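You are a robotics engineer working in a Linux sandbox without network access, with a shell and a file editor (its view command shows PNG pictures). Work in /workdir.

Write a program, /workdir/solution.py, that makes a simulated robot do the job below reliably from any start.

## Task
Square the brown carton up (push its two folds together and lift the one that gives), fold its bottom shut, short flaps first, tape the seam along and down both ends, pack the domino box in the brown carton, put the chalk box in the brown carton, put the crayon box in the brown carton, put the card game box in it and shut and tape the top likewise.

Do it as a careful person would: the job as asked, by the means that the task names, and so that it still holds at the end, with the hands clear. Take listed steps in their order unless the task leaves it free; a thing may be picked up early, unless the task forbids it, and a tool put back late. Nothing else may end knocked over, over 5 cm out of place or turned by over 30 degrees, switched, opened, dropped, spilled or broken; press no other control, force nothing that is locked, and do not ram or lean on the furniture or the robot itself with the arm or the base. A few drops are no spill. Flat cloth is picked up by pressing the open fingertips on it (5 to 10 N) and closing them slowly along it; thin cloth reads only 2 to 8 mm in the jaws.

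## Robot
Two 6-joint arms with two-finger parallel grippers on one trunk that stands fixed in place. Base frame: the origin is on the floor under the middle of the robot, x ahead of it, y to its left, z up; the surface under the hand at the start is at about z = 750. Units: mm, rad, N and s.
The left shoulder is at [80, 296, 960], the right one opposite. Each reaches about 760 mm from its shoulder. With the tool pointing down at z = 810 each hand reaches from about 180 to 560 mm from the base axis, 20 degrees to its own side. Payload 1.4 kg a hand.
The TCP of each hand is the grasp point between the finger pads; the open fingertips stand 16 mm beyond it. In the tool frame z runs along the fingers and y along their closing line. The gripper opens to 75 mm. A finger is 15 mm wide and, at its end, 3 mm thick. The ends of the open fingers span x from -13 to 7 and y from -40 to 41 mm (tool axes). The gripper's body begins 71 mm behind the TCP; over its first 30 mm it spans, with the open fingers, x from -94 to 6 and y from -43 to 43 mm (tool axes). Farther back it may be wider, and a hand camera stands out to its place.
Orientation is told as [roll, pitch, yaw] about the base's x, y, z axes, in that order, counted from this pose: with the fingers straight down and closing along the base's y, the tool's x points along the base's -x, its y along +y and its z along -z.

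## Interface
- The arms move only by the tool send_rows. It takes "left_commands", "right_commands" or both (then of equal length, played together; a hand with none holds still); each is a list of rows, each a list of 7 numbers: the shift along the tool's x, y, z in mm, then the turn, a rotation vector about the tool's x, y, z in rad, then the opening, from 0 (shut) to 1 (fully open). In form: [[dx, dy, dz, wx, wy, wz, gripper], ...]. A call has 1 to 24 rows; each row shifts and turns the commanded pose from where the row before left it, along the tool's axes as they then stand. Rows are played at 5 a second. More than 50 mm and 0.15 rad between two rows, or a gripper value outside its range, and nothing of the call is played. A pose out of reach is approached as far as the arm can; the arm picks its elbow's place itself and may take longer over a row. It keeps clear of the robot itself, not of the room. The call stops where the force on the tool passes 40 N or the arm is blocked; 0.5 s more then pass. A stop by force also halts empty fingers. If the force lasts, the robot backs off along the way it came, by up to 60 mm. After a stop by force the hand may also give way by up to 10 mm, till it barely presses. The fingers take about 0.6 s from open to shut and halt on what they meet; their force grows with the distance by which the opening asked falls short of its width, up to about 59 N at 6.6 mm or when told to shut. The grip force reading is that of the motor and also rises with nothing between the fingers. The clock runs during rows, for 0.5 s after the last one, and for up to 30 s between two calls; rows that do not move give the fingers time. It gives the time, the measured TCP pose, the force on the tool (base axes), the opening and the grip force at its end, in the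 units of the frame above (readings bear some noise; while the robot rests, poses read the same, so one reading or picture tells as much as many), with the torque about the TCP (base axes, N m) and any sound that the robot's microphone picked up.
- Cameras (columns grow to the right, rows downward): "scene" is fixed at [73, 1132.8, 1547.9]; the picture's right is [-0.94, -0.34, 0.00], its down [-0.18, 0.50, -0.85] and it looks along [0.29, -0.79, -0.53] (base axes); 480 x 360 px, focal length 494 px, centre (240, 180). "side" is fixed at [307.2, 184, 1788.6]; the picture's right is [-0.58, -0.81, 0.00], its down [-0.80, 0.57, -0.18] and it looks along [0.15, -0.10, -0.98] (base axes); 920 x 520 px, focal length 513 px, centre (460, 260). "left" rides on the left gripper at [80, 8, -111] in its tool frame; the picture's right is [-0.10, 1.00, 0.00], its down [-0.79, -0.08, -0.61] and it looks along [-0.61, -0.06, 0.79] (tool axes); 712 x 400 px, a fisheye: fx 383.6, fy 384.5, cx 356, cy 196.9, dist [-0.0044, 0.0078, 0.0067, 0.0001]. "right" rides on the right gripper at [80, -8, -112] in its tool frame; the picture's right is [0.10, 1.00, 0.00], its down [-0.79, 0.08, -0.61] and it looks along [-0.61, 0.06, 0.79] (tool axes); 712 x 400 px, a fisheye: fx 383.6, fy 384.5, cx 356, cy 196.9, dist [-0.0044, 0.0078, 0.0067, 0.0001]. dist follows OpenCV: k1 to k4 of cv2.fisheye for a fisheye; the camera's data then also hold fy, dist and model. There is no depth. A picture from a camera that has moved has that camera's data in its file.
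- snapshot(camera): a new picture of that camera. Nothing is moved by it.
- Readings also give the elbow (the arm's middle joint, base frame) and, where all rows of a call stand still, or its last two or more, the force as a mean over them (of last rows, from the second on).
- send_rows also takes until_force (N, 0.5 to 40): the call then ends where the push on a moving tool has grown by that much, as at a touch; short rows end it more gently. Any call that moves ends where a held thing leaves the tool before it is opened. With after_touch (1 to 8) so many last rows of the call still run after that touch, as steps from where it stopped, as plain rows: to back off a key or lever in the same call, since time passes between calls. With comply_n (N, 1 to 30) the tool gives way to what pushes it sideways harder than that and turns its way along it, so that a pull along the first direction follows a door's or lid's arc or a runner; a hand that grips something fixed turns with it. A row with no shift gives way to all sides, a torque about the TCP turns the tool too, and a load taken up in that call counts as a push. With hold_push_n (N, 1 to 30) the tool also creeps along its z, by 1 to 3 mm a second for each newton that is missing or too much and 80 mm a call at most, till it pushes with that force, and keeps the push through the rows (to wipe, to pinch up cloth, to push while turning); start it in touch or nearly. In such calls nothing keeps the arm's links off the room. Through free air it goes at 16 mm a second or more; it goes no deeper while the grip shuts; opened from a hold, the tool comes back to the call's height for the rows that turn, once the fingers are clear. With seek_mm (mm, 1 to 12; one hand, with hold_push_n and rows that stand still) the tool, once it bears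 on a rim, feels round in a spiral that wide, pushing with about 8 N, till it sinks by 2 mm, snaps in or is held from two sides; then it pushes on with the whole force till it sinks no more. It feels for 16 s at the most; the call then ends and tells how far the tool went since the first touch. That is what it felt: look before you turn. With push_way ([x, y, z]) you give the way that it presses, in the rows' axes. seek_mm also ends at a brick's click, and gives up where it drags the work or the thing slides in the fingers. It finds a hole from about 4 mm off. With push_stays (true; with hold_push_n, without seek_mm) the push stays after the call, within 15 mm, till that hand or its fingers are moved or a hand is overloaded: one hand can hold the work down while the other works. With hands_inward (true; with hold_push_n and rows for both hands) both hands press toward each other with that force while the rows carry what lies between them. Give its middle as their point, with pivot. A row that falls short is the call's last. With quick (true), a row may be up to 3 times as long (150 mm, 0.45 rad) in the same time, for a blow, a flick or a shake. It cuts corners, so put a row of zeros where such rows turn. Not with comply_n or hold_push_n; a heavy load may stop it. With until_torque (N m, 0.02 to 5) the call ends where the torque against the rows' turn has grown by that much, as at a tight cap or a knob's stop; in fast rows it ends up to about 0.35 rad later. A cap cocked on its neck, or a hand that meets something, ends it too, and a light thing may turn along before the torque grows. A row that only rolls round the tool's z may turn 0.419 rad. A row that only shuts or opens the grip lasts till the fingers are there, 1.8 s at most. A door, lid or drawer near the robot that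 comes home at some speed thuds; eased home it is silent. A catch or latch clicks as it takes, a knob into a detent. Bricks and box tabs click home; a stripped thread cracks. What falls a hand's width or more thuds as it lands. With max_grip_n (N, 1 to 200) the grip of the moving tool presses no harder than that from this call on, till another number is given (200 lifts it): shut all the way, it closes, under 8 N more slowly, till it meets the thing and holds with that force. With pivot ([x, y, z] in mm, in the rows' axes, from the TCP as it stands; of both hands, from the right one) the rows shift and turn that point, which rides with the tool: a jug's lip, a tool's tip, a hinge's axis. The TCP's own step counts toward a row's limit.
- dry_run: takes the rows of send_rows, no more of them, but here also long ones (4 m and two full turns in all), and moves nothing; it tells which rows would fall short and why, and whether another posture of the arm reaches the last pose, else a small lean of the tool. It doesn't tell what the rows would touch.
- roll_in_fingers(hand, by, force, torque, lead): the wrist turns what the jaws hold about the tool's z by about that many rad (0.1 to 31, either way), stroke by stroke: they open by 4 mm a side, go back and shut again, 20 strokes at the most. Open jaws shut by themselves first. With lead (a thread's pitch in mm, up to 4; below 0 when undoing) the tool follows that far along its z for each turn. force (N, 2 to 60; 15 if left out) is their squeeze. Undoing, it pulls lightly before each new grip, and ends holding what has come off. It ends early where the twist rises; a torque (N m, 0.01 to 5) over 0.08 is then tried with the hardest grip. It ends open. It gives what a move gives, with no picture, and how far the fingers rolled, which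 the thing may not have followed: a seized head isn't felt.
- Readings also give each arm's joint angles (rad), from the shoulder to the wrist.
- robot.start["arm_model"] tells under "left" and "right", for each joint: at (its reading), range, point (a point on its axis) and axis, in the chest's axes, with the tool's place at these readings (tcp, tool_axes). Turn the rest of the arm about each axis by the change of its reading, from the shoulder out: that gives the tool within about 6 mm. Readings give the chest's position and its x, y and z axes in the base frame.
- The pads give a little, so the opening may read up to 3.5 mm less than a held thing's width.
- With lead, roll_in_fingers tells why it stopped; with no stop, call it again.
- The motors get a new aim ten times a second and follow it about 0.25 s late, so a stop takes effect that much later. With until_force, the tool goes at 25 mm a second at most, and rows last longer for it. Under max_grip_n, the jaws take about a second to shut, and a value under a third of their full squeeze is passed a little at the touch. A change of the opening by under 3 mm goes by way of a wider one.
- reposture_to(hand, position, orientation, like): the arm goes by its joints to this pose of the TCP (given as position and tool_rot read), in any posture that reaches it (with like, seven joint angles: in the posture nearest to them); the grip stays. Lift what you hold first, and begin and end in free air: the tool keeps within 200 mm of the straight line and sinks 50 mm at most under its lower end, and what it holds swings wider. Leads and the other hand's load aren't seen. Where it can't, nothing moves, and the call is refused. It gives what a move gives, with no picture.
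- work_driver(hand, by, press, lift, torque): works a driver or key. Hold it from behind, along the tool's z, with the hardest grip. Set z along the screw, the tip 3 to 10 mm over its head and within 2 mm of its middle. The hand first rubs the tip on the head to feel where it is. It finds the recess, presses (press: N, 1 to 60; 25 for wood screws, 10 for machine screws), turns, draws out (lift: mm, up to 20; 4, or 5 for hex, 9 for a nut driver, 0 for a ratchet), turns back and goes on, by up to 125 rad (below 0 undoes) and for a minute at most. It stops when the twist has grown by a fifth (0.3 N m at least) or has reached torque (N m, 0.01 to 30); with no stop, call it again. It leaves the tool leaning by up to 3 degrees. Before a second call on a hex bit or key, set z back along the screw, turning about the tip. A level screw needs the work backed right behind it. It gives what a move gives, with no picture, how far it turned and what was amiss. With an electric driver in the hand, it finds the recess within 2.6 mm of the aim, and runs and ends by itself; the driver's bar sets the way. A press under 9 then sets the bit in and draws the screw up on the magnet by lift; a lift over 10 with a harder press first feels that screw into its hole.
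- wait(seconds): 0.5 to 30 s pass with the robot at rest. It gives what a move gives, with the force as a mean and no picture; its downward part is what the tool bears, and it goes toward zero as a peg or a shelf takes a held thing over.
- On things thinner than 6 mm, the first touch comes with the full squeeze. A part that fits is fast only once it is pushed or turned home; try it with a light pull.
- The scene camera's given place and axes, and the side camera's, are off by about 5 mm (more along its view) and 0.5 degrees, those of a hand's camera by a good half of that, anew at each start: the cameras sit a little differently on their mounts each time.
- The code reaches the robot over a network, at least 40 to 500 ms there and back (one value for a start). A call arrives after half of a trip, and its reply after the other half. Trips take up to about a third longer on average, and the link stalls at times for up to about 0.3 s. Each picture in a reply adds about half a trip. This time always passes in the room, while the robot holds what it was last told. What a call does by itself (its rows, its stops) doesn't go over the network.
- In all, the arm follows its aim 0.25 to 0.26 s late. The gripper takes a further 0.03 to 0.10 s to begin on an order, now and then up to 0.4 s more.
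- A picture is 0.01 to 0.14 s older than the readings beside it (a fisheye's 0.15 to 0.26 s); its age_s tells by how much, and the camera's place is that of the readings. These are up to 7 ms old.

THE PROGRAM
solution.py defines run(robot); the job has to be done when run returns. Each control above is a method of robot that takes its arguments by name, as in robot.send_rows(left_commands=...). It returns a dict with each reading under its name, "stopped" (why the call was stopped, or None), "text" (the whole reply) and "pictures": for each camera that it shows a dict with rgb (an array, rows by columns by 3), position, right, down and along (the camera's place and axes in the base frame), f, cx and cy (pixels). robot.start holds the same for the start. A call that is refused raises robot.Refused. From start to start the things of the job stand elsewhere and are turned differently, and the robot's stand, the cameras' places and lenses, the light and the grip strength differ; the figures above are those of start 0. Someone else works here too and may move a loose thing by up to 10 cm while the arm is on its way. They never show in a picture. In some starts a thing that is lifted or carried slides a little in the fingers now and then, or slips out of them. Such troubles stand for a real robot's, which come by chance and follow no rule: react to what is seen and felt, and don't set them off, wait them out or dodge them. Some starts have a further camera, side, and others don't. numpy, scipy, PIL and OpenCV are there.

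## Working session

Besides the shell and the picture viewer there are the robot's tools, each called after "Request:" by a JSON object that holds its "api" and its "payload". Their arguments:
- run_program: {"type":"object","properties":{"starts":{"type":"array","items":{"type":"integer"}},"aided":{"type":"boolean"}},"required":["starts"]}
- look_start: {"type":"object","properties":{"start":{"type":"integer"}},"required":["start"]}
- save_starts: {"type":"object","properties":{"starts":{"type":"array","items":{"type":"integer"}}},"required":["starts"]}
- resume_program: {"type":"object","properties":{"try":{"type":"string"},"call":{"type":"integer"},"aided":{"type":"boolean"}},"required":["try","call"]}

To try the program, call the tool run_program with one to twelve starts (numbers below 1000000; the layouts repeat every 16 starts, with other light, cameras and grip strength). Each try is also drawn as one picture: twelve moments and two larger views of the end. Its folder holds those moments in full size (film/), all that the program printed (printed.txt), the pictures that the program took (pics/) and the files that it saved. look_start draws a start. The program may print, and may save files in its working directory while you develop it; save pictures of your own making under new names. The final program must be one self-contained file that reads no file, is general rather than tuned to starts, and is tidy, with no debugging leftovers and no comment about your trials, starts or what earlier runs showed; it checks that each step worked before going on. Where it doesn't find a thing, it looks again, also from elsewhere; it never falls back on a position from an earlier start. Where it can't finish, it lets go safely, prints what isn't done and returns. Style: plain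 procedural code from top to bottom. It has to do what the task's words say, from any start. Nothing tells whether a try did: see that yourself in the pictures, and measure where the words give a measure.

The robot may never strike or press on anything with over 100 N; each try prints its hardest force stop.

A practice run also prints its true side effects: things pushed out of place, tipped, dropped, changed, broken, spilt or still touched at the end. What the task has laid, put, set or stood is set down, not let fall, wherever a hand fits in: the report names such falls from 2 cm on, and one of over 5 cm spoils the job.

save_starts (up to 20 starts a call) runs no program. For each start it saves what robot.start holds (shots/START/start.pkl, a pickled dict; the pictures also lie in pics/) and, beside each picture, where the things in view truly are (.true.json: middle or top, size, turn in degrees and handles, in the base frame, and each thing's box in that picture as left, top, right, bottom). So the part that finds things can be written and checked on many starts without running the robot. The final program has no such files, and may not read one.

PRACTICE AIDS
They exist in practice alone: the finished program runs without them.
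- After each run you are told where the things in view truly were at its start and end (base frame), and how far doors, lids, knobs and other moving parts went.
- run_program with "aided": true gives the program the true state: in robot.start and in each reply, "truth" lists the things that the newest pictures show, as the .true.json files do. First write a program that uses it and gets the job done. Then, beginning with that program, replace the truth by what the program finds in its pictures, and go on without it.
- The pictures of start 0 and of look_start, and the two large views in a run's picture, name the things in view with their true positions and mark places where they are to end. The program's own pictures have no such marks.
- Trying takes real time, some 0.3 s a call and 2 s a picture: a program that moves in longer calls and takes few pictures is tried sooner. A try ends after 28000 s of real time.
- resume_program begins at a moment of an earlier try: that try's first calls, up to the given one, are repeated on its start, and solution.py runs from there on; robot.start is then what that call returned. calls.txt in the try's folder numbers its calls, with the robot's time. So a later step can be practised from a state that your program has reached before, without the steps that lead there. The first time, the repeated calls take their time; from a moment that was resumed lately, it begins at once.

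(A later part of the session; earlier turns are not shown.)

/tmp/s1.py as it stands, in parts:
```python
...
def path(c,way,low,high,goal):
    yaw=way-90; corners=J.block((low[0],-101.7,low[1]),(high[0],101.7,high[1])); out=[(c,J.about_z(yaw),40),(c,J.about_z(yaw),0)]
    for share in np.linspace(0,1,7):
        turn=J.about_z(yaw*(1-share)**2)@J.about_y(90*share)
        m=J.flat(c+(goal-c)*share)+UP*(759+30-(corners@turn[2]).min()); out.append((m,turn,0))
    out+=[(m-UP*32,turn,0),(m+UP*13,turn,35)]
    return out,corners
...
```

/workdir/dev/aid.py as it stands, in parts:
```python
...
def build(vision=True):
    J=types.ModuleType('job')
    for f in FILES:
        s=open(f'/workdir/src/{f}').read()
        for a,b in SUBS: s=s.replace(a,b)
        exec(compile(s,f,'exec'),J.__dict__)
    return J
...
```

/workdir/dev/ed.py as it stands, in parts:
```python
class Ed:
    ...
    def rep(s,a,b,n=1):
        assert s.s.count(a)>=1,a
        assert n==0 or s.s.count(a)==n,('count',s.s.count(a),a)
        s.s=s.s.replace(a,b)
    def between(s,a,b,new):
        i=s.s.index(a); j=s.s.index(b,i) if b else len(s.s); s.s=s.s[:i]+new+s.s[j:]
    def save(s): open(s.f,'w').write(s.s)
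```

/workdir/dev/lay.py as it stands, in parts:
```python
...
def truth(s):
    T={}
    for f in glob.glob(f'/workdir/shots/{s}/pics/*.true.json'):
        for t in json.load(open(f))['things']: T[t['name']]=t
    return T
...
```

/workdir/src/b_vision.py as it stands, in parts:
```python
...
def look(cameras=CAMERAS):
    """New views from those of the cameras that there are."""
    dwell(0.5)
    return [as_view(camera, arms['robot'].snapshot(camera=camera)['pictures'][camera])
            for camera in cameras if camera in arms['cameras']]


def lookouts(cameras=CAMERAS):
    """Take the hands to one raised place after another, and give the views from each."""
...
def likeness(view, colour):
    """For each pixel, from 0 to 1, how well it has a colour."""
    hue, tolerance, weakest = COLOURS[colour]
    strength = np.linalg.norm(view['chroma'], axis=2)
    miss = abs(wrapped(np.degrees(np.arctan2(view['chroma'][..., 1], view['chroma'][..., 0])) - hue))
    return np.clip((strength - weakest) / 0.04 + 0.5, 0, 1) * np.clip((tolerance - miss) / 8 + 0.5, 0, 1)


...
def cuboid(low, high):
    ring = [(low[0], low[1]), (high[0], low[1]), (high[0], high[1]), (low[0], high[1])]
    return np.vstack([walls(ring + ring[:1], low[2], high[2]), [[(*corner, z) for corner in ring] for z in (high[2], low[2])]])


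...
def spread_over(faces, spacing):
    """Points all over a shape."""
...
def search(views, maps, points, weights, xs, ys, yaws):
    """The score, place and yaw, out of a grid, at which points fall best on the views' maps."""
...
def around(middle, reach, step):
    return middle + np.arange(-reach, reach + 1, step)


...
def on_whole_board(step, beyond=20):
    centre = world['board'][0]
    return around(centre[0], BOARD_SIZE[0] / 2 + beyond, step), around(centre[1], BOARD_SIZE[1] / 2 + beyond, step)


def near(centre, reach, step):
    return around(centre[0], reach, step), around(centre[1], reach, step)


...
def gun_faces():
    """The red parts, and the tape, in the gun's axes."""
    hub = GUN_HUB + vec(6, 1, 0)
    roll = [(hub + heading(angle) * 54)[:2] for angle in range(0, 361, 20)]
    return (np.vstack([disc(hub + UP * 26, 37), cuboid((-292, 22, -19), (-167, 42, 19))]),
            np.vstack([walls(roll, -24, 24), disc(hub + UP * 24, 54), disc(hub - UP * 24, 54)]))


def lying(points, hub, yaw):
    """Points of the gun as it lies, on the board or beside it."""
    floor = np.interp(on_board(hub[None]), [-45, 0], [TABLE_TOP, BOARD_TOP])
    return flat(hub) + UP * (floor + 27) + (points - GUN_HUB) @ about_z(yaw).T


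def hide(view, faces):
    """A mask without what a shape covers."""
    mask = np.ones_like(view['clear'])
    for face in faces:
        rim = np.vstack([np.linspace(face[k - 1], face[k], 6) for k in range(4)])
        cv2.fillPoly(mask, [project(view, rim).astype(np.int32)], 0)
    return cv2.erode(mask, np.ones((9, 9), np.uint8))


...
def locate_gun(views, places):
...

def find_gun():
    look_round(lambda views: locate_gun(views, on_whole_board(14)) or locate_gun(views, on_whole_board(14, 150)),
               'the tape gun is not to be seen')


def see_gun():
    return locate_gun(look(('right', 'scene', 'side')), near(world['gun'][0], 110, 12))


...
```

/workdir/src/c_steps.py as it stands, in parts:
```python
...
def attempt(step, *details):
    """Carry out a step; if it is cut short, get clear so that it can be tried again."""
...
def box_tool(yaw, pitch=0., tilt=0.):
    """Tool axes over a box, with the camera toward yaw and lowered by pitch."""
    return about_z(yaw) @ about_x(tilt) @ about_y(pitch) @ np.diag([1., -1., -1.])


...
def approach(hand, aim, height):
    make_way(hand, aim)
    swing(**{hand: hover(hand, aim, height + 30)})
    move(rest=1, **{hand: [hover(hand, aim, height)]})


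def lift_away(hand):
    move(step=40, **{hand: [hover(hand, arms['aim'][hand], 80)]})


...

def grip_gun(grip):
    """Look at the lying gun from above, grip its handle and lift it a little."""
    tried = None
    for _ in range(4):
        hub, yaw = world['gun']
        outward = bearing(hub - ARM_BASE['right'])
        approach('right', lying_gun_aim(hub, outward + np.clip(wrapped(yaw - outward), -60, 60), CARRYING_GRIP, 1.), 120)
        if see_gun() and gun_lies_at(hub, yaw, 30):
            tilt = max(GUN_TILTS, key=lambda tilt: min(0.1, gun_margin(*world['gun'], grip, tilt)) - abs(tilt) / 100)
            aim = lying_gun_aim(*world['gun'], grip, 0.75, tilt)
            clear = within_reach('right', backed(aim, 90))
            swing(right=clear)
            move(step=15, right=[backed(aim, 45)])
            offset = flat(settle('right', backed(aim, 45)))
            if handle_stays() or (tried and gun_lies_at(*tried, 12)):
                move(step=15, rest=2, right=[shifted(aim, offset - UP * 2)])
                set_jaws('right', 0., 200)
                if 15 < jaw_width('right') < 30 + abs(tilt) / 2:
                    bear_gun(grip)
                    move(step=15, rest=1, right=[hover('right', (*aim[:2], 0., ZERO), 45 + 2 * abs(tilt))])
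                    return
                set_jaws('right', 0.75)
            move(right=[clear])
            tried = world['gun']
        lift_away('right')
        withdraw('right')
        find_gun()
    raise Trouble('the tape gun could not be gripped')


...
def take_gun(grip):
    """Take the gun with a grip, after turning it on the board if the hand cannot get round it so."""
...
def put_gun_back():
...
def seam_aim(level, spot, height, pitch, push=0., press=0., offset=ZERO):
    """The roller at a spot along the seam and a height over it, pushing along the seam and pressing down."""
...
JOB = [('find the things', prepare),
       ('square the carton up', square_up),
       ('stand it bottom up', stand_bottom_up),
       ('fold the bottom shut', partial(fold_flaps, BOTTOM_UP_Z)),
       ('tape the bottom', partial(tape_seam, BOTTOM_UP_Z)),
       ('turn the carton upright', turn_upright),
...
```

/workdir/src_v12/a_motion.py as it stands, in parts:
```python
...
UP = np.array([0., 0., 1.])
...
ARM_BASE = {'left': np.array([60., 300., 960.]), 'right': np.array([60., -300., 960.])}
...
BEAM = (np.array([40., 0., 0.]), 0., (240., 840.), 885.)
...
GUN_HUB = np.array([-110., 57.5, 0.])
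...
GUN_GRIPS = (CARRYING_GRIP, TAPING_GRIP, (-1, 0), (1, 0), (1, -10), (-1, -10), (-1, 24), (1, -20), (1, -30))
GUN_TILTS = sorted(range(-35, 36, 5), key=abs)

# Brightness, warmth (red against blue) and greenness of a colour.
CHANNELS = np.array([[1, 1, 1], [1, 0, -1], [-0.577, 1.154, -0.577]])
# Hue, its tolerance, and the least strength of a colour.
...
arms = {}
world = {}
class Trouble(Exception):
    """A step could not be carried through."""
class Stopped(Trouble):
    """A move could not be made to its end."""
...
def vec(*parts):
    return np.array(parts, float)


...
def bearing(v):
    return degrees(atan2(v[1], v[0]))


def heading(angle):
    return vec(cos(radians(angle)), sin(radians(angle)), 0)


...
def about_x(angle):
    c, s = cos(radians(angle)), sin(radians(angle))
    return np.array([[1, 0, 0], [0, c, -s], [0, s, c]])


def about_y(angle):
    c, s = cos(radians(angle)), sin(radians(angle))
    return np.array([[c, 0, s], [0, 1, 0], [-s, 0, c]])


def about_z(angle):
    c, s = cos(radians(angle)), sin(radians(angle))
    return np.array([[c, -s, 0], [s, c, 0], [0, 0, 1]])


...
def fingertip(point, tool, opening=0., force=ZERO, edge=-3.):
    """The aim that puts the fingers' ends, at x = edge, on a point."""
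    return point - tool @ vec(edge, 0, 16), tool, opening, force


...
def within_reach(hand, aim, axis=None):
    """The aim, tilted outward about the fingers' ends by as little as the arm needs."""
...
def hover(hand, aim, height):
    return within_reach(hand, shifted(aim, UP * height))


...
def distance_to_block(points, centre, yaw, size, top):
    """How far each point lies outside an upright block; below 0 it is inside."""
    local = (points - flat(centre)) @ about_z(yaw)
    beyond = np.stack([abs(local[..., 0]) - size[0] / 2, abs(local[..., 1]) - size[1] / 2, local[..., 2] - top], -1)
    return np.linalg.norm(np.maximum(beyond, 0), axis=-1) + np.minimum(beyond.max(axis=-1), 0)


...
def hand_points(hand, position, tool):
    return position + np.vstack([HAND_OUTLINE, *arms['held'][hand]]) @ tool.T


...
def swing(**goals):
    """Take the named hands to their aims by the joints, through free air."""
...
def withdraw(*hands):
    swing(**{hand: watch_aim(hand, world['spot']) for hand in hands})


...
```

View /workdir/v/g164.png

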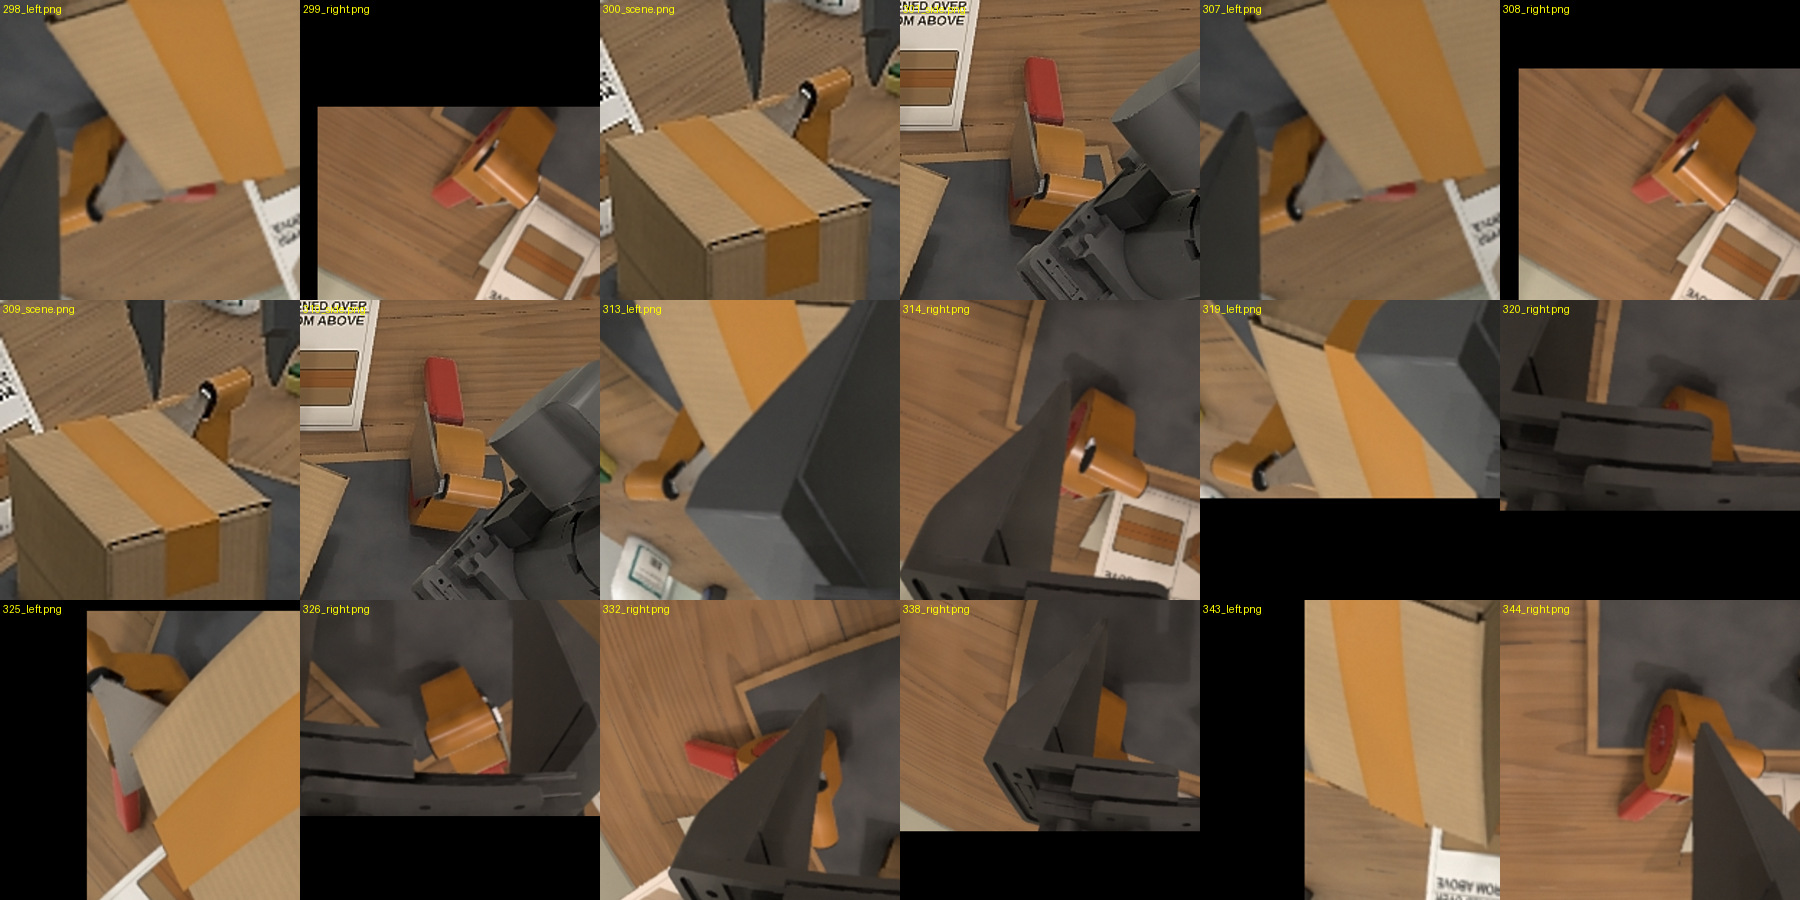

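```bash
cd /workdir; sed -n 1,87p src/b_vision.py; sed -n 157,176p src/a_motion.py; sed -n 208,234p src/a_motion.py; sed -n 376,500p src/a_motion.py; sed -n 594,640p src/b_vision.py; cat dev/ed.py
```

```text
# ---------------------------------------------------------------- pictures

def project(view, points):
    """The pixels at which points appear."""
    local = (points - view['position']) @ view['axes']
    aside = np.hypot(local[..., 0], local[..., 1]) + 1e-9
    angle = np.arctan2(aside, local[..., 2])
    if view['dist'] is None:
        radius = np.tan(np.minimum(angle, 1.3))
    else:
        radius = angle * np.polyval([*view['dist'][::-1], 1], np.minimum(angle, 1.3) ** 2)
    return local[..., :2] * (radius / aside)[..., None] * view['focal'] + view['centre']


def sample(image, pixels):
    """An image's values at pixels; 0 outside it."""
    grid = pixels.reshape(-1, pixels.shape[-2], 2).astype(np.float32)
    values = cv2.remap(image, grid[..., 0], grid[..., 1], cv2.INTER_LINEAR)
    return values.reshape(pixels.shape[:-1] + image.shape[2:])


def robot_parts(camera):
    """Clouds of points, each round a part of the robot that may hide something from a camera."""
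    parts = [block((-80, -425, 820), (160, 425, BEAM[3]))] if camera not in HANDS else []
    for hand in HANDS:
        position, tool = pose(hand)
        inner = jaw_width(hand) / 2
        finger = np.vstack([block((-13, inner, 16), (7, inner + 4, 16)), block((-94, inner + 3, -58), (8, inner + 27, -71))])
        pieces = [finger, finger * vec(1, -1, 1), block((-96, -52, -71), (8, 52, -101))]
        if camera != hand:
            pieces += [block((-80, -40, -100), (-5, 40, -270)), block((-140, -36, -125), (-44, 36, -205)),
                       block((0, -18, -100), (100, 18, -138))]
            hinges = arm_chain(hand, arm_joints(hand, position, tool))[2]
            shoulder, elbow, fore = (point for _, point in hinges[1:4])
            crook = elbow + about(hinges[2][0], -76) @ unit(fore - elbow) * 60
            parts += [np.vstack([point + LINK for point in link]) for link in ((shoulder, elbow), (elbow, crook, fore))]
        parts += [position + piece @ tool.T for piece in pieces]
    return parts


def camera_place(camera, picture):
    """A camera's true position and axes, and how these would change with each of its faults."""
    turn, _, back = np.linalg.svd(np.column_stack([picture[key] for key in ('right', 'down', 'along')]))
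    position, turn, joints = vec(*picture['position']), turn @ back, np.zeros((6, 6))
    if camera in HANDS:
        (read, read_tool), (true, tool) = read_pose(camera), pose(camera)
        position, turn = true + tool @ read_tool.T @ (position - read), tool @ read_tool.T @ turn
        hinges = arm_chain(camera, arm_joints(camera, true, tool))[2]
        gauged, _, gauged_hinges = arm_chain(camera, GAUGED_JOINTS)
        joints = np.array([[*np.radians(np.cross(axis, position - point) - np.cross(gauged_axis, gauged - gauged_point)), *axis]
                           for (axis, point), (gauged_axis, gauged_point) in zip(hinges, gauged_hinges)]).T
    mount = block_diag(turn, turn)
    return shifted_camera(position, turn, mount @ world['faults'][camera][:6]), np.hstack([mount, joints])


def shifted_camera(position, turn, error):
    return position + error[:3], Rotation.from_rotvec(np.radians(error[3:])).as_matrix() @ turn


def corrected(view, error):
    """The view from a camera that is shifted and turned a little from its expected place."""
    position, turn = shifted_camera(*view['expected'], error)
    return {**view, 'error': error, 'position': position, 'axes': turn}


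def as_view(camera, picture):
    """A picture with its colours balanced on grey things, and the mask of what the robot leaves in sight."""
    expected, sway = camera_place(camera, picture)
    view = corrected({'name': camera, 'expected': expected, 'sway': sway, 'focal': vec(picture['f'], picture.get('fy', picture['f'])),
                      'centre': vec(picture['cx'], picture['cy']) - 0.5, 'dist': picture.get('dist')}, np.zeros(6))
    rgb = cv2.GaussianBlur(picture['rgb'].astype(np.float32), (0, 0), 0.8) + 4
    grey = rgb[(np.ptp(rgb, axis=2) < 0.22 * rgb.mean(axis=2)) & (abs(rgb.mean(axis=2) - 75) < 45)]
    if len(grey) > 500:
        rgb *= np.median(grey.mean(axis=1, keepdims=True) / grey, axis=0)
    channels = rgb @ CHANNELS.T.astype(np.float32)
    view['chroma'] = channels[..., 1:] / channels[..., :1]
    light = cv2.GaussianBlur(channels[..., 0], (0, 0), 2)[..., None]
    view['slopes'] = [cv2.Sobel(channels, -1, x, y, scale=1 / 8) / light for x, y in ((1, 0), (0, 1))]
    hidden = np.zeros(rgb.shape[:2], np.uint8)
    for part in robot_parts(camera):
        cloud = (part[:, None] + (part[None] - part[:, None]) * np.linspace(0, 0.5, 4)[:, None, None, None]).reshape(-1, 3)
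        rays = cloud - view['position']
        cloud = cloud[rays @ view['axes'][:, 2] > 0.3 * np.linalg.norm(rays, axis=1)]
        if len(cloud) > 2:
            cv2.fillConvexPoly(hidden, cv2.convexHull(project(view, cloud).astype(np.int32)), 1)
    hidden[[0, -1]], hidden[:, [0, -1]] = 1, 1
    view['clear'] = 1 - cv2.dilate(hidden, np.ones((7, 7), np.uint8)).astype(np.float32)


def leaning(way, lean):
    """Tool axes that point down and by lean toward way, with the camera on the low side."""
    return axes(way * sin(radians(lean)) - UP * cos(radians(lean)), -way - UP * 0.5)


def fingertip(point, tool, opening=0., force=ZERO, edge=-3.):
    """The aim that puts the fingers' ends, at x = edge, on a point."""
    return point - tool @ vec(edge, 0, 16), tool, opening, force


def shifted(aim, shift):
    return aim[0] + shift, aim[1], aim[2], ZERO


def backed(aim, distance):
    return shifted(aim, -aim[1][:, 2] * distance)




def margin(hand, aim):
    """How far, in rad, the joints keep from their limits at an aim; of the arm's spare length, 50 mm count as 1 rad."""
    joints = arm_joints(hand, aim[0], aim[1]) - np.radians(world['faults'][hand][6:])
    spare, bend = np.minimum(joints - JOINT_LOW, JOINT_HIGH - joints), joints[2] - STRAIGHT_ELBOW
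    return min(*spare[[0, 1, 3, 4, 5]], JOINT_HIGH[2] - joints[2], 2.6 * bend, 1.3 * bend ** 2)


def within_reach(hand, aim, axis=None):
    """The aim, tilted outward about the fingers' ends by as little as the arm needs."""
    tip = aim[0] + aim[1][:, 2] * 16
    if axis is None:
        axis = np.cross(unit(flat(tip - ARM_BASE[hand])), UP)
    tried = []
    for tilt in range(0, 60, 3):
        tool = about(axis, tilt) @ aim[1]
        tried.append((tip - tool[:, 2] * 16, tool, aim[2], aim[3]))
        if margin(hand, tried[-1]) > 0.2:
            break
    return max(tried, key=partial(margin, hand))


def hover(hand, aim, height):
    return within_reach(hand, shifted(aim, UP * height))


def distance_to_block(points, centre, yaw, size, top):
    """How far each point lies outside an upright block; below 0 it is inside."""
    local = (points - flat(centre)) @ about_z(yaw)
    beyond = np.stack([abs(local[..., 0]) - size[0] / 2, abs(local[..., 1]) - size[1] / 2, local[..., 2] - top], -1)
    return np.linalg.norm(np.maximum(beyond, 0), axis=-1) + np.minimum(beyond.max(axis=-1), 0)


def left_fence():
    """The room left of the board, where tall things stand."""
    if world['board'] is None:
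        return NOTHING
    centre, yaw = world['board']
    return centre + about_z(yaw) @ vec(100, BOARD_SIZE[1] / 2 + 225, 0), yaw, (560., 400.), 990.


def hand_points(hand, position, tool):
    return position + np.vstack([HAND_OUTLINE, *arms['held'][hand]]) @ tool.T


def curve(controls, shares):
    a, b, c, d = controls
    return [a * (1 - k) ** 3 + 3 * b * k * (1 - k) ** 2 + 3 * c * k * k * (1 - k) + d * k ** 3 for k in shares]


def free_way(hand, goal, other_way):
    """Control points, in joint angles, of a way to an aim that bows up or aside as far as the obstacles need."""
    a, d = arm_joints(hand, *arms['aim'][hand][:2]), arm_joints(hand, *goal[:2])
    shares = np.linspace(0, 1, 16)
    other = HANDS[hand == 'left']
    others = np.array([hand_points(other, *arm_chain(other, joints)[:2]) for joints in curve(other_way, shares)])

    def cost(controls):
        way = curve(controls, shares)
        points = np.array([hand_points(hand, *arm_chain(hand, joints)[:2]) for joints in way])
        rooms = [distance_to_block(points, *obstacle).min(axis=1) for obstacle in (BEAM, world['bulk'], left_fence())]
        rooms.append(points[..., 2].min(axis=1) - BOARD_TOP - 60)
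        rooms.append(np.linalg.norm(points[:, :, None] - others[:, None], axis=3).min(axis=(1, 2)) - 40)
        return (np.maximum(0, 40 - np.array(rooms)) ** 2).sum() + 60 * np.linalg.norm(np.diff(way, axis=0), axis=1).sum()

    def options(joints, toward):
        plain = joints + (toward - joints) / 3
        bows = [vec(turn, -rise, -rise * bend, rise * (1 + bend) * keep, 0, 0) for turn in (0, 0.4, -0.4)
                for rise, bend, keep in ((0, 0, 0), (0.4, 0, 1), (0.3, 1, 0.5), (0.7, 0.3, 0.7))]
        return [plain] + [np.clip(joints + bow, JOINT_LOW + 0.05, JOINT_HIGH - 0.05) for bow in bows[1:]]

    controls = [a, options(a, d)[0], options(d, a)[0], d]
    for _ in range(2):
        controls = min(([a, b, controls[2], d] for b in options(a, d)), key=cost)
        controls = min(([a, controls[1], c, d] for c in options(d, a)), key=cost)
    return controls


def swing(**goals):
    """Take the named hands to their aims by the joints, through free air."""
    ways = {}
    for hand in HANDS:
        goal = goals.get(hand, arms['aim'][hand])
        ways[hand] = np.linspace(arm_joints(hand, *arms['aim'][hand][:2]), arm_joints(hand, *goal[:2]), 4)
    fine = np.linspace(0, 1, 60)
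    effort = 1e-6
    for hand, goal in goals.items():
        ways[hand] = free_way(hand, goal, ways[HANDS[hand == 'left']])
        poses = [arm_chain(hand, joints)[:2] for joints in curve(ways[hand], fine)]
        effort = np.maximum(effort, [max(np.linalg.norm(b[0] - a[0]) / 42, np.linalg.norm(turn_between(a[1], b[1])) / 0.135)
                                     for a, b in zip(poses, poses[1:])])
    done = np.concatenate([[0], np.cumsum(effort)])
    shares = np.interp(np.linspace(0, done[-1], int(done[-1]) + 2)[1:], done, fine)
    move(step=48, turn=0.147, **{hand: [(*arm_chain(hand, joints)[:2], goal[2], ZERO) for joints in curve(ways[hand], shares)]
                                 for hand, goal in goals.items()})
    for hand in goals:
        regain_pose(hand)


def settle(hand, aim, slack=2.):
    """Work off the joints' friction until the hand stands at the aim; gives the offset that it took."""
    offset = arms['aim'][hand][0] - aim[0]
    for _ in range(3):
        error = aim[0] - pose(hand)[0]
        if np.linalg.norm(error) < slack or np.linalg.norm(offset + error) > 20 or margin(hand, shifted(aim, offset + error)) < -0.1:
            break
        if not move(**{hand: [shifted(aim, offset + error)]}):
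            move(**{hand: [shifted(aim, offset)]})
            break
        offset = offset + error
    return offset


def set_jaws(hand, opening, force=None):
    position, tool, _, push = arms['aim'][hand]
    move(rest=1, grip_force=force, **{hand: [(position, tool, opening, push)]})


def dwell(seconds):
    arms['reply'] = arms['robot'].wait(seconds=seconds)


def watch_aim(hand, spot):
    """A raised pose, clear of the work, from which the hand's camera overlooks a spot."""
    joints = vec(radians(bearing(spot - ARM_BASE[hand])), -0.15, np.interp(world['bulk'][3], [870, 1000], [1.62, 1.4]), 1.47, 0, 0)
    return (*arm_chain(hand, joints)[:2], 1., ZERO)


def withdraw(*hands):
    swing(**{hand: watch_aim(hand, world['spot']) for hand in hands})


def make_way(hand, goal):
    """Turn the other arm aside if it stands where this one has to reach."""
    other = HANDS[hand == 'left']
    own = np.vstack([np.linspace(ARM_BASE[hand], goal[0], 12), goal[0] + HAND_OUTLINE @ goal[1].T / 2])

    def room(aim):
        return np.linalg.norm((hand_points(other, *aim[:2])[:, None] - own)[..., :2], axis=2).min()

    if room(arms['aim'][other]) < 130:
        aims = [watch_aim(other, ARM_BASE[other] + heading(SIDE[hand] * turn)) for turn in (40, 30, 20, 10, 0)]
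        swing(**{other: next((aim for aim in aims if room(aim) > 140), aims[-1])})


def recalibrate(views):
    """Fit the boxes, the flat carton and the mat all at once: they pin the cameras down better than the mat alone."""
    def parts(numbers):
        *boxes, board = np.reshape(numbers[4:], (-1, 3))
        return ([(placed(box_faces(*world['sizes'][name]), *place), name, 8) for name, place in zip(BOXES, boxes)]
                + [(tube_faces(*numbers[:4]), 'cardboard', 12), (placed(mat_faces(), *board), 'mat', 16)])

    places = [world['tube'], *(world['boxes'][name] for name in BOXES), world['board']]
    calibrate(views, parts, np.concatenate([[*centre[:2], *rest] for centre, *rest in places]),
              (20, 20, 6, 2) + (20, 20, 10) * len(BOXES) + (10, 10, 2), (20, 14, 9, 6, 4))


def locate_things(views):
    if not locate_carton(views, [LYING]):
        see_carton(LYING)
    if not locate_gun(views, on_whole_board(14)):
        find_gun()
    for name in BOXES:
        if not locate_box(views, name, on_whole_board(14)):
            find_box(name)


def survey():
    """Find the board and the things on it, and from them the faults of cameras and joints."""
    views = [as_view(camera, picture) for camera, picture in arms['robot'].start['pictures'].items()]
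    move(**{hand: [hover(hand, aim, max(0., 1040 - aim[0][2]))] for hand, aim in arms['aim'].items()})
    for count, more in enumerate(lookouts(HANDS)):
        views += more + (look(('scene', 'side')) if count == 1 else [])
        if count >= 3 and find_board(views):
            break
    else:
        raise Trouble('the board is not to be seen')
    views = views[len(arms['cameras']):]
    locate_things(views)
    recalibrate(views)
    locate_things(views)
class Ed:
    def __init__(s,f): s.f='/workdir/'+f; s.s=open(s.f).read()
    def rep(s,a,b,n=1):
        assert s.s.count(a)>=1,a
        assert n==0 or s.s.count(a)==n,('count',s.s.count(a),a)
        s.s=s.s.replace(a,b)
    def between(s,a,b,new):
        i=s.s.index(a); j=s.s.index(b,i) if b else len(s.s); s.s=s.s[:i]+new+s.s[j:]
    def save(s): open(s.f,'w').write(s.s)
```

```bash
cd /workdir; python3 - <<'E'
import sys; sys.path.insert(0,'dev')
from ed import Ed
e=Ed('src/a_motion.py')
e.rep("GUN_TILTS = sorted(range(-35, 36, 5), key=abs)\n","""GUN_TILTS = sorted(range(-35, 36, 5), key=abs)
# How a fallen gun may be rolled about its handle, and how far its nose then points up.
GUN_ROLLS = {90: 6., -90: 23., 180: 0.}
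""")
e.save()
e=Ed('src/b_vision.py')
e.rep('''def hide(view, faces):''','''def fallen(points, hub, yaw, roll):
    """Points of the gun as it stands on an edge or lies face down."""
    turn = about_z(yaw) @ about_y(-GUN_ROLLS[roll]) @ about_x(roll)
    return lying(GUN_HUB, hub, yaw) + UP * 28 * abs(sin(radians(roll))) + (points - GUN_HUB) @ turn.T


def hide(view, faces):''')
e.between("def find_gun():","def see_gun():",'''def locate_fallen_gun(views):
    """The hub, yaw and roll of a gun that does not lie face up, or None."""
    red, tape = gun_faces()
    maps = [likeness(view, 'red') - likeness(view, 'tape') for view in views]
    clouds = [spread_over(red[9:13], 24), spread_over(tape[:18], 30), spread_over(cuboid((-8, -8, -20), (8, 8, 20))[:4], 24)]
    weights = np.concatenate([np.full(len(cloud), share / len(cloud)) for cloud, share in zip(clouds, (1, -1, -0.5))])
    trials = []
    for roll in GUN_ROLLS:
        points = fallen(np.vstack(clouds), world['board'][0], 0, roll) - world['board'][0]
        _, x, y, yaw = search(views, maps, points, weights, *on_whole_board(24, 150), range(-180, 180, 20))
        trials.append((*search(views, maps, points, weights, *near((x, y), 24, 4), around(yaw, 20, 4)), roll))
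    score, x, y, yaw, roll = max(trials)
    world['debug'] = [np.round(trial, 2).tolist() for trial in trials]
    return (vec(x, y, 0), yaw, roll) if score > 0.3 else None


''')
e.save()
e=Ed('src/c_steps.py')
e.rep('''def grip_gun(grip):''','''def tip_gun_over(hub, yaw, roll):
    """Push the top of the roll of a gun that stands on an edge, so that it comes to lie face up."""
    way, top = heading(yaw + roll), lying(GUN_HUB, hub, yaw) + UP * 62

    def stroke(turn):
        tool = box_tool(bearing(hub - ARM_BASE['right']) + turn)
        return [within_reach('right', fingertip(top + way * spot, tool)) for spot in (-55, 45)]

    def room(aims):
        return min(distance_to_block(hand_points('right', *aim[:2]), *obstacle).min()
                   for aim in aims for obstacle in (BEAM, world['bulk']))

    start, end = max(map(stroke, (0, 45, -45, 90, -90)), key=lambda aims: min(room(aims), 20))
    approach('right', start, 80)
    move(step=15, right=[start])
    move(step=10, rest=1, right=[end])
    world['gun'] = hub + way * 80, yaw
    lift_away('right')
    withdraw('right')


def find_gun():
    """Look round for the lying gun; if it has fallen otherwise, lay it face up first."""
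    for _ in range(4):
        seen = []
        for views in chain([look()], lookouts()):
            if locate_gun(views, on_whole_board(14)) or locate_gun(views, on_whole_board(14, 150)):
                return
            seen += [view for view in views if view['name'] == 'right' or len(seen) < 5]
        place = locate_fallen_gun(seen)
        if place is None:
            raise Trouble('the tape gun is not to be seen')
        attempt(tip_gun_over, *place)
    raise Trouble('the tape gun could not be laid face up')


def grip_gun(grip):''')
e.save()
E
cat > dev/drop.py <<'E'
"""practice: let the gun go at a random moment of the swing, then recover it"""
import sys,os,time; sys.path.insert(0,'/workdir/dev')
import aid,numpy as np
def make(n=4,seed=0):
    def patch(J,spy):
        rng=np.random.default_rng(seed+int(abs(spy.start['left_position'][0]*10+spy.start['pictures']['scene']['position'][0]*10)))
        O=J.locate_fallen_gun
        def gun():
            t=spy.truth.get('red tape gun',{}); return f"{t.get('centre')} yaw {t.get('yaw')} tilt {t.get('tilt',0)} h {t.get('handles')}"
        def lf(views):
            t=time.process_time(); r=O(views); print('  fallen',len(spy.pics),r,J.world.get('debug'),len(views),f'cpu {time.process_time()-t:.0f}',gun()); return r
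        J.locate_fallen_gun=lf
        def drop():
            J.world['carton']=J.world['spot'],J.TAPING_HEADING; bulk=J.world['bulk']
            J.take_gun(J.TAPING_GRIP)
            J.move(step=25,right=[J.hover('right',J.arms['aim']['right'],90)])
            low=J.arms['aim']['right']; level=J.BOTTOM_UP_Z if rng.random()<0.5 else J.UPRIGHT_Z
            high=J.seam_aim(level,-160,75,80); back=rng.random()<0.5; share=rng.uniform(0.25,0.85)
            if back: J.swing(right=high)
            mv=J.move
            def move(**kw):
                a=kw['right']; k=int(len(a)*((1-share) if back else share)); J.move=mv
                mv(**{**kw,'right':a[:k]+[(p,t,1.,f) for p,t,_,f in a[k:k+4]]})
            J.move=move
            try: J.swing(right=low if back else high)
            finally: J.move=mv; J.arms['load']['right']=None; J.arms['held']['right']=[]; print('drop',f'{share:.2f}','back' if back else 'forth',spy.n)
            raise J.Stopped('dropped')
        def step():
            for k in range(n):
                J.attempt(drop); J.look(); print('  lies',gun(),flush=True)
                J.find_gun(); J.put_gun_back(); print('  home',gun(),spy.n,flush=True)
        J.JOB[1:]=[('exp',step)]
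    return aid.make(False,None,None,patch)
E
cat > solution.py <<'E'
import sys; sys.path.insert(0,'/workdir/dev')
import drop
run=drop.make(3)
E
python3 -c "
import sys; sys.path.insert(0,'dev'); import aid; J=aid.build(); print(J.find_gun)"
```

```text
<function find_gun at 0x7f59a4d73d80>
```

```bash
cd /workdir; python3 - <<'E'
import sys; sys.path.insert(0,'dev')
from ed import Ed
e=Ed('dev/drop.py')
e.rep("gun()); return r\n","gun())\n            if r and r[2]==180: raise J.Trouble('flipped')\n            return r\n")
e.save()
E
python3 -c "
import sys; sys.path.insert(0,'dev'); import drop; print(drop.make())"
```

```text
<function make.<locals>.run at 0x7f7a902949a0>
```

Request:
{"api": "run_program", "payload": {"starts": [0,2,4,5,7,8,9,10,11,12,13,14], "aided": true}}

```text
start 0: the program ran to its end; ended at 279 s after 249 calls; force stops 0; side effects: none; picture: runs/076_start0/film.png
truly, at the start (base frame, mm): brown carton middle [480.0, 166.0, 761.0], turned -90.0 degrees; domino box middle [538.0, 413.0, 777.0], turned -88.0 degrees; brown carton inside top [435.0, 166.0, 832.0], turned -90.0 degrees; chalk box middle [390.0, -139.0, 774.0], turned 2.0 degrees; crayon box middle [426.0, 330.0, 773.0], turned -171.0 degrees; card game box middle [562.0, -149.0, 771.0], turned -14.0 degrees; brown carton left bottom flap middle [398.0, 196.0, 767.0], turned to 0.0 degrees (shut 90.0, open 0.0); brown carton front bottom flap middle [394.0, 166.0, 761.0], turned to 0.0 degrees (shut 90.0, open 0.0); brown carton back bottom flap middle [394.0, 26.0, 770.0], turned to 0.0 degrees (shut 90.0, open 0.0); brown carton left wall middle [480.0, 196.0, 767.0], turned to 2.0 degrees (shut 90.0, open 0.0); brown carton back wall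 middle [480.0, 26.0, 770.0], turned to 178.0 degrees (shut 90.0, open 0.0); black work board middle [480.0, 96.0, 754.0], turned -90.0 degrees; brown carton left top flap middle [563.0, 196.0, 767.0], turned to 0.0 degrees (shut 90.0, open 0.0); brown carton front top flap middle [566.0, 166.0, 761.0], turned to 0.0 degrees (shut 90.0, open 0.0); brown carton back top flap middle [567.0, 26.0, 770.0], turned to 0.0 degrees (shut 90.0, open 0.0); base tier left door middle [436.0, 587.0, 871.0], turned to 0.0 degrees (shut 0.0, open 150.0)
truly, at the end (base frame, mm): brown carton middle [478.0, 204.0, 779.0], turned -91.0 degrees; domino box middle [538.0, 413.0, 777.0], turned -88.0 degrees; brown carton inside top [434.0, 199.0, 851.0], turned -91.0 degrees; chalk box middle [385.0, -145.0, 774.0], turned -4.0 degrees; crayon box middle [426.0, 330.0, 773.0], turned -171.0 degrees; card game box middle [560.0, -147.0, 771.0], turned -14.0 degrees; brown carton front bottom flap middle [391.0, 206.0, 780.0], turned to 0.2 degrees (shut 90.0, open 0.0); brown carton left bottom flap middle [396.0, 236.0, 789.0], turned to 0.3 degrees (shut 90.0, open 0.0); brown carton back bottom flap middle [388.0, 66.0, 775.0], turned to 0.2 degrees (shut 90.0, open 0.0); brown carton left wall middle [478.0, 234.0, 788.0], turned to 2.1 degrees (shut 90.0, open 0.0); brown carton back wall middle [474.0, 64.0, 775.0], turned to 177.9 degrees (shut 90.0, open 0.0); black work board middle [480.0, 96.0, 754.0], turned -90.0 degrees; brown carton left top flap middle [561.0, 232.0, 787.0], turned to 0.3 degrees (shut 90.0, open 0.0); brown carton front top flap middle [564.0, 203.0, 778.0], turned to -0.1 degrees (shut 90.0, open 0.0); brown carton back top flap middle [561.0, 62.0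, 774.0], turned to -0.1 degrees (shut 90.0, open 0.0)
truly, parts that move: brown carton left bottom flap turns from 90 (shut) to 0 (open) degrees: 0 at the start, 0 to 0.3 on the way, 0.3 at the end; brown carton front bottom flap turns from 90 (shut) to 0 (open) degrees: 0 at the start, 0 to 0.2 on the way, 0.2 at the end; brown carton back bottom flap turns from 90 (shut) to 0 (open) degrees: 0 at the start, 0 to 0.2 on the way, 0.2 at the end; brown carton left wall turns from 90 (shut) to 0 (open) degrees: 2 at the start, 2 to 2.1 on the way, 2.1 at the end; brown carton back wall turns from 90 (shut) to 0 (open) degrees: 178 at the start, 177.9 to 178 on the way, 177.9 at the end; brown carton left top flap turns from 90 (shut) to 0 (open) degrees: 0 at the start, 0 to 0.3 on the way, 0.3 at the end; brown carton front top flap turns from 90 (shut) to 0 (open) degrees: 0 at the start, -0.1 to 0 on the way, -0.1 at the end; brown carton back top flap turns from 90 (shut) to 0 (open) degrees: 0 at the start, -0.1 to 0 on the way, -0.1 at the end
drop 0.47 back 61
  lies [672.0, -224.0, 806.0] yaw 155.0 tilt 90 h [[756.0, -264.0, 784.0]]
  fallen 17 (array([ 638.3, -218.9,    0. ]), np.int64(156), -90) [[2.3, 642.3, -214.94, 156.0, 90.0], [3.78, 638.3, -218.94, 156.0, -90.0], [2.09, 666.3, -210.94, 160.0, 180.0]] 13 cpu 4 [672.0, -224.0, 806.0] yaw 155.0 tilt 90 h [[756.0, -264.0, 784.0]]
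  fallen 24 (array([ 638.3, -214.9,    0. ]), np.int64(156), -90) [[2.06, 546.3, 289.06, -84.0, 90.0], [3.8, 638.3, -214.94, 156.0, -90.0], [2.06, 666.3, -210.94, 160.0, 180.0]] 13 cpu 4 [672.0, -224.0, 806.0] yaw 155.0 tilt 90 h [[756.0, -264.0, 784.0]]
  fallen 31 (array([ 638.3, -214.9,    0. ]), np.int64(156), -90) [[2.08, 546.3, 293.06, -84.0, 90.0], [3.8, 638.3, -214.94, 156.0, -90.0], [2.04, 550.3, 533.06, 92.0, 180.0]] 13 cpu 3 [672.0, -224.0, 806.0] yaw 155.0 tilt 90 h [[756.0, -264.0, 784.0]]
  fallen 38 (array([ 638.3, -214.9,    0. ]), np.int64(156), -90) [[2.16, 638.3, -194.94, 4.0, 90.0], [3.81, 638.3, -214.94, 156.0, -90.0], [2.07, 666.3, -210.94, 160.0, 180.0]] 13 cpu 4 [672.0, -224.0, 806.0] yaw 155.0 tilt 90 h [[756.0, -264.0, 784.0]]
Gave up (the tape gun could not be laid face up). Not done: exp; end
t 278.9 cpu 75 MB 361 C 476 134 777 top 1.00 -0.02 -0.01 az 89 th 2 b 0 0 0 0 t 0 ? -0 ?

start 2: the program ran to its end; ended at 470 s after 356 calls; force stops 0; side effects: none; picture: runs/076_start2/film.png
truly, at the start (base frame, mm): brown carton middle [490.0, 80.0, 761.0], turned -90.0 degrees; domino box middle [629.0, 297.0, 777.0], turned 171.0 degrees; brown carton inside top [445.0, 80.0, 832.0], turned -90.0 degrees; chalk box middle [423.0, -220.0, 774.0], turned 179.0 degrees; crayon box middle [482.0, 348.0, 773.0], turned 139.0 degrees; card game box middle [535.0, -225.0, 771.0], turned 5.0 degrees; base tier left snap bead middle [312.0, 688.0, 967.0], slid to 0.0 (shut 0.0, open 4.0); base tier left door middle [436.0, 487.0, 871.0], turned to 0.0 degrees (shut 0.0, open 150.0); base tier left side panel middle [310.0, 688.0, 872.0], turned to 90.0 degrees (shut 0.0, open 90.0); red tape gun middle [499.0, -350.0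, 788.0], turned 0.0 degrees; base tier door frame middle [545.0, 487.0, 846.0], turned to 90.0 degrees (shut 0.0, open 90.0); brown carton right bottom flap middle [408.0, -90.0, 763.0], turned to -0.0 degrees (shut 90.0, open 0.0); brown carton back bottom flap middle [404.0, -60.0, 770.0], turned to 0.0 degrees (shut 90.0, open 0.0); base tier right door middle [654.0, 487.0, 871.0], turned to 0.0 degrees (shut 0.0, open 150.0)
truly, at the end (base frame, mm): brown carton middle [483.0, 96.0, 764.0], turned -94.0 degrees; domino box middle [629.0, 297.0, 777.0], turned 171.0 degrees; brown carton inside top [439.0, 96.0, 836.0], turned -94.0 degrees; chalk box middle [423.0, -227.0, 774.0], turned 179.0 degrees; crayon box middle [482.0, 348.0, 773.0], turned 139.0 degrees; card game box middle [535.0, -225.0, 771.0], turned 5.0 degrees; brown carton left bottom flap middle [403.0, 131.0, 772.0], turned to -0.9 degrees (shut 90.0, open 0.0); brown carton front bottom flap middle [397.0, 101.0, 765.0], turned to 1.0 degrees (shut 90.0, open 0.0); red tape gun middle [499.0, -162.0, 811.0], turned -165.0 degrees; brown carton back bottom flap middle [388.0, -38.0, 768.0], turned to 0.1 degrees (shut 90.0, open 0.0); brown carton left wall middle [485.0, 125.0, 772.0], turned to 2.0 degrees (shut 90.0, open 0.0); brown carton back wall middle [474.0, -44.0, 768.0], turned to 178.0 degrees (shut 90.0, open 0.0); black work board middle [490.0, 10.0, 754.0], turned -90.0 degrees; base tier left door middle [436.0, 487.0, 871.0], turned to 0.0 degrees (shut 0.0, open 150.0); brown carton left top flap middle [568.0, 120.0, 771.0], turned to 0.3 degrees (shut 90.0, open 0.0)
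truly, parts that move: base tier left snap bead slides from 0 (shut) to 4 (open) mm: 0 at the start, 0 to 0 on the way, 0 at the end; base tier left door turns from 0 (shut) to 150 (open) degrees: 0 at the start, 0 to 0 on the way, 0 at the end; base tier left side panel turns from 0 (shut) to 90 (open) degrees: 90 at the start, 90 to 90 on the way, 90 at the end; base tier door frame turns from 0 (shut) to 90 (open) degrees: 90 at the start, 90 to 90 on the way, 90 at the end; brown carton right bottom flap turns from 90 (shut) to 0 (open) degrees: -0 at the start, -0 to 0.2 on the way, 0.2 at the end; brown carton back bottom flap turns from 90 (shut) to 0 (open) degrees: 0 at the start, 0 to 0.2 on the way, 0.1 at the end; base tier right door turns from 0 (shut) to 150 (open) degrees: 0 at the start, 0 to 0 on the way, 0 at the end; brown carton left bottom flap turns from 90 (shut) to 0 (open) degrees: 0 at the start, -0.9 to 0.3 on the way, -0.9 at the end
drop 0.69 forth 60
  lies [600.0, -109.0, 796.0] yaw 168.0 tilt 2 h [[695.0, -111.0, 796.0]]
  home [497.0, -352.0, 788.0] yaw 0.0 tilt 0 h [[403.0, -370.0, 788.0]] 127
drop 0.70 back 169
  lies [499.0, -162.0, 811.0] yaw -165.0 tilt 99 h [[590.0, -140.0, 794.0]]
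  fallen 28 (array([ 468.1, -177.2,    0. ]), np.int64(-164), -90) [[3.61, 472.13, -169.2, -168.0, 90.0], [5.32, 468.13, -177.2, -164.0, -90.0], [2.8, 476.13, -161.2, -160.0, 180.0]] 13 cpu 3 [499.0, -162.0, 811.0] yaw -165.0 tilt 99 h [[590.0, -140.0, 794.0]]
  fallen 35 (array([ 468.1, -177.2,    0. ]), np.int64(-164), -90) [[3.57, 472.13, -169.2, -168.0, 90.0], [5.25, 468.13, -177.2, -164.0, -90.0], [2.76, 484.13, -165.2, -156.0, 180.0]] 13 cpu 4 [499.0, -162.0, 811.0] yaw -165.0 tilt 99 h [[590.0, -140.0, 794.0]]
  fallen 42 (array([ 472.1, -173.2,    0. ]), np.int64(-168), -90) [[3.55, 472.13, -169.2, -168.0, 90.0], [5.26, 472.13, -173.2, -168.0, -90.0], [2.76, 484.13, -157.2, -160.0, 180.0]] 13 cpu 4 [499.0, -162.0, 811.0] yaw -165.0 tilt 99 h [[590.0, -140.0, 794.0]]
  fallen 49 (array([ 472.1, -173.2,    0. ]), np.int64(-168), -90) [[3.58, 472.13, -169.2, -168.0, 90.0], [5.31, 472.13, -173.2, -168.0, -90.0], [2.78, 484.13, -157.2, -160.0, 180.0]] 13 cpu 4 [499.0, -162.0, 811.0] yaw -165.0 tilt 99 h [[590.0, -140.0, 794.0]]
Gave up (the tape gun could not be laid face up). Not done: exp; end
t 469.7 cpu 81 MB 368 C 478 25 766 top 1.00 -0.07 0.00 az 86 th 2 b -1 0 1 0 t 0 ? ? ?

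start 4: the program ran to its end; ended at 575 s after 362 calls; force stops 0; side effects: none; picture: runs/076_start4/film.png
truly, at the start (base frame, mm): brown carton middle [390.0, 180.0, 761.0], turned -90.0 degrees; domino box middle [539.0, 381.0, 777.0], turned -23.0 degrees; brown carton inside top [345.0, 180.0, 832.0], turned -90.0 degrees; chalk box middle [247.0, -127.0, 774.0], turned -58.0 degrees; crayon box middle [348.0, 376.0, 773.0], turned -96.0 degrees; card game box middle [550.0, 43.0, 771.0], turned -99.0 degrees; brown carton back bottom flap middle [304.0, 40.0, 770.0], turned to 0.0 degrees (shut 90.0, open 0.0); brown carton left bottom flap middle [308.0, 210.0, 767.0], turned to 0.0 degrees (shut 90.0, open 0.0); brown carton front bottom flap middle [304.0, 180.0, 761.0], turned to 0.0 degrees (shut 90.0, open 0.0); brown carton back wall middle [390.0, 40.0, 770.0], turned to 178.0 degrees (shut 90.0, open 0.0); brown carton left wall middle [390.0, 210.0, 767.0], turned to 2.0 degrees (shut 90.0, open 0.0); black work board middle [390.0, 110.0, 754.0], turned -90.0 degrees; brown carton back top flap middle [476.0, 40.0, 770.0], turned to 0.0 degrees (shut 90.0, open 0.0); brown carton left top flap middle [472.0, 210.0, 767.0], turned to 0.0 degrees (shut 90.0, open 0.0); brown carton front top flap middle [476.0, 180.0, 761.0], turned to 0.0 degrees (shut 90.0, open 0.0); red tape gun middle [398.0, -250.0, 788.0], turned 0.0 degrees
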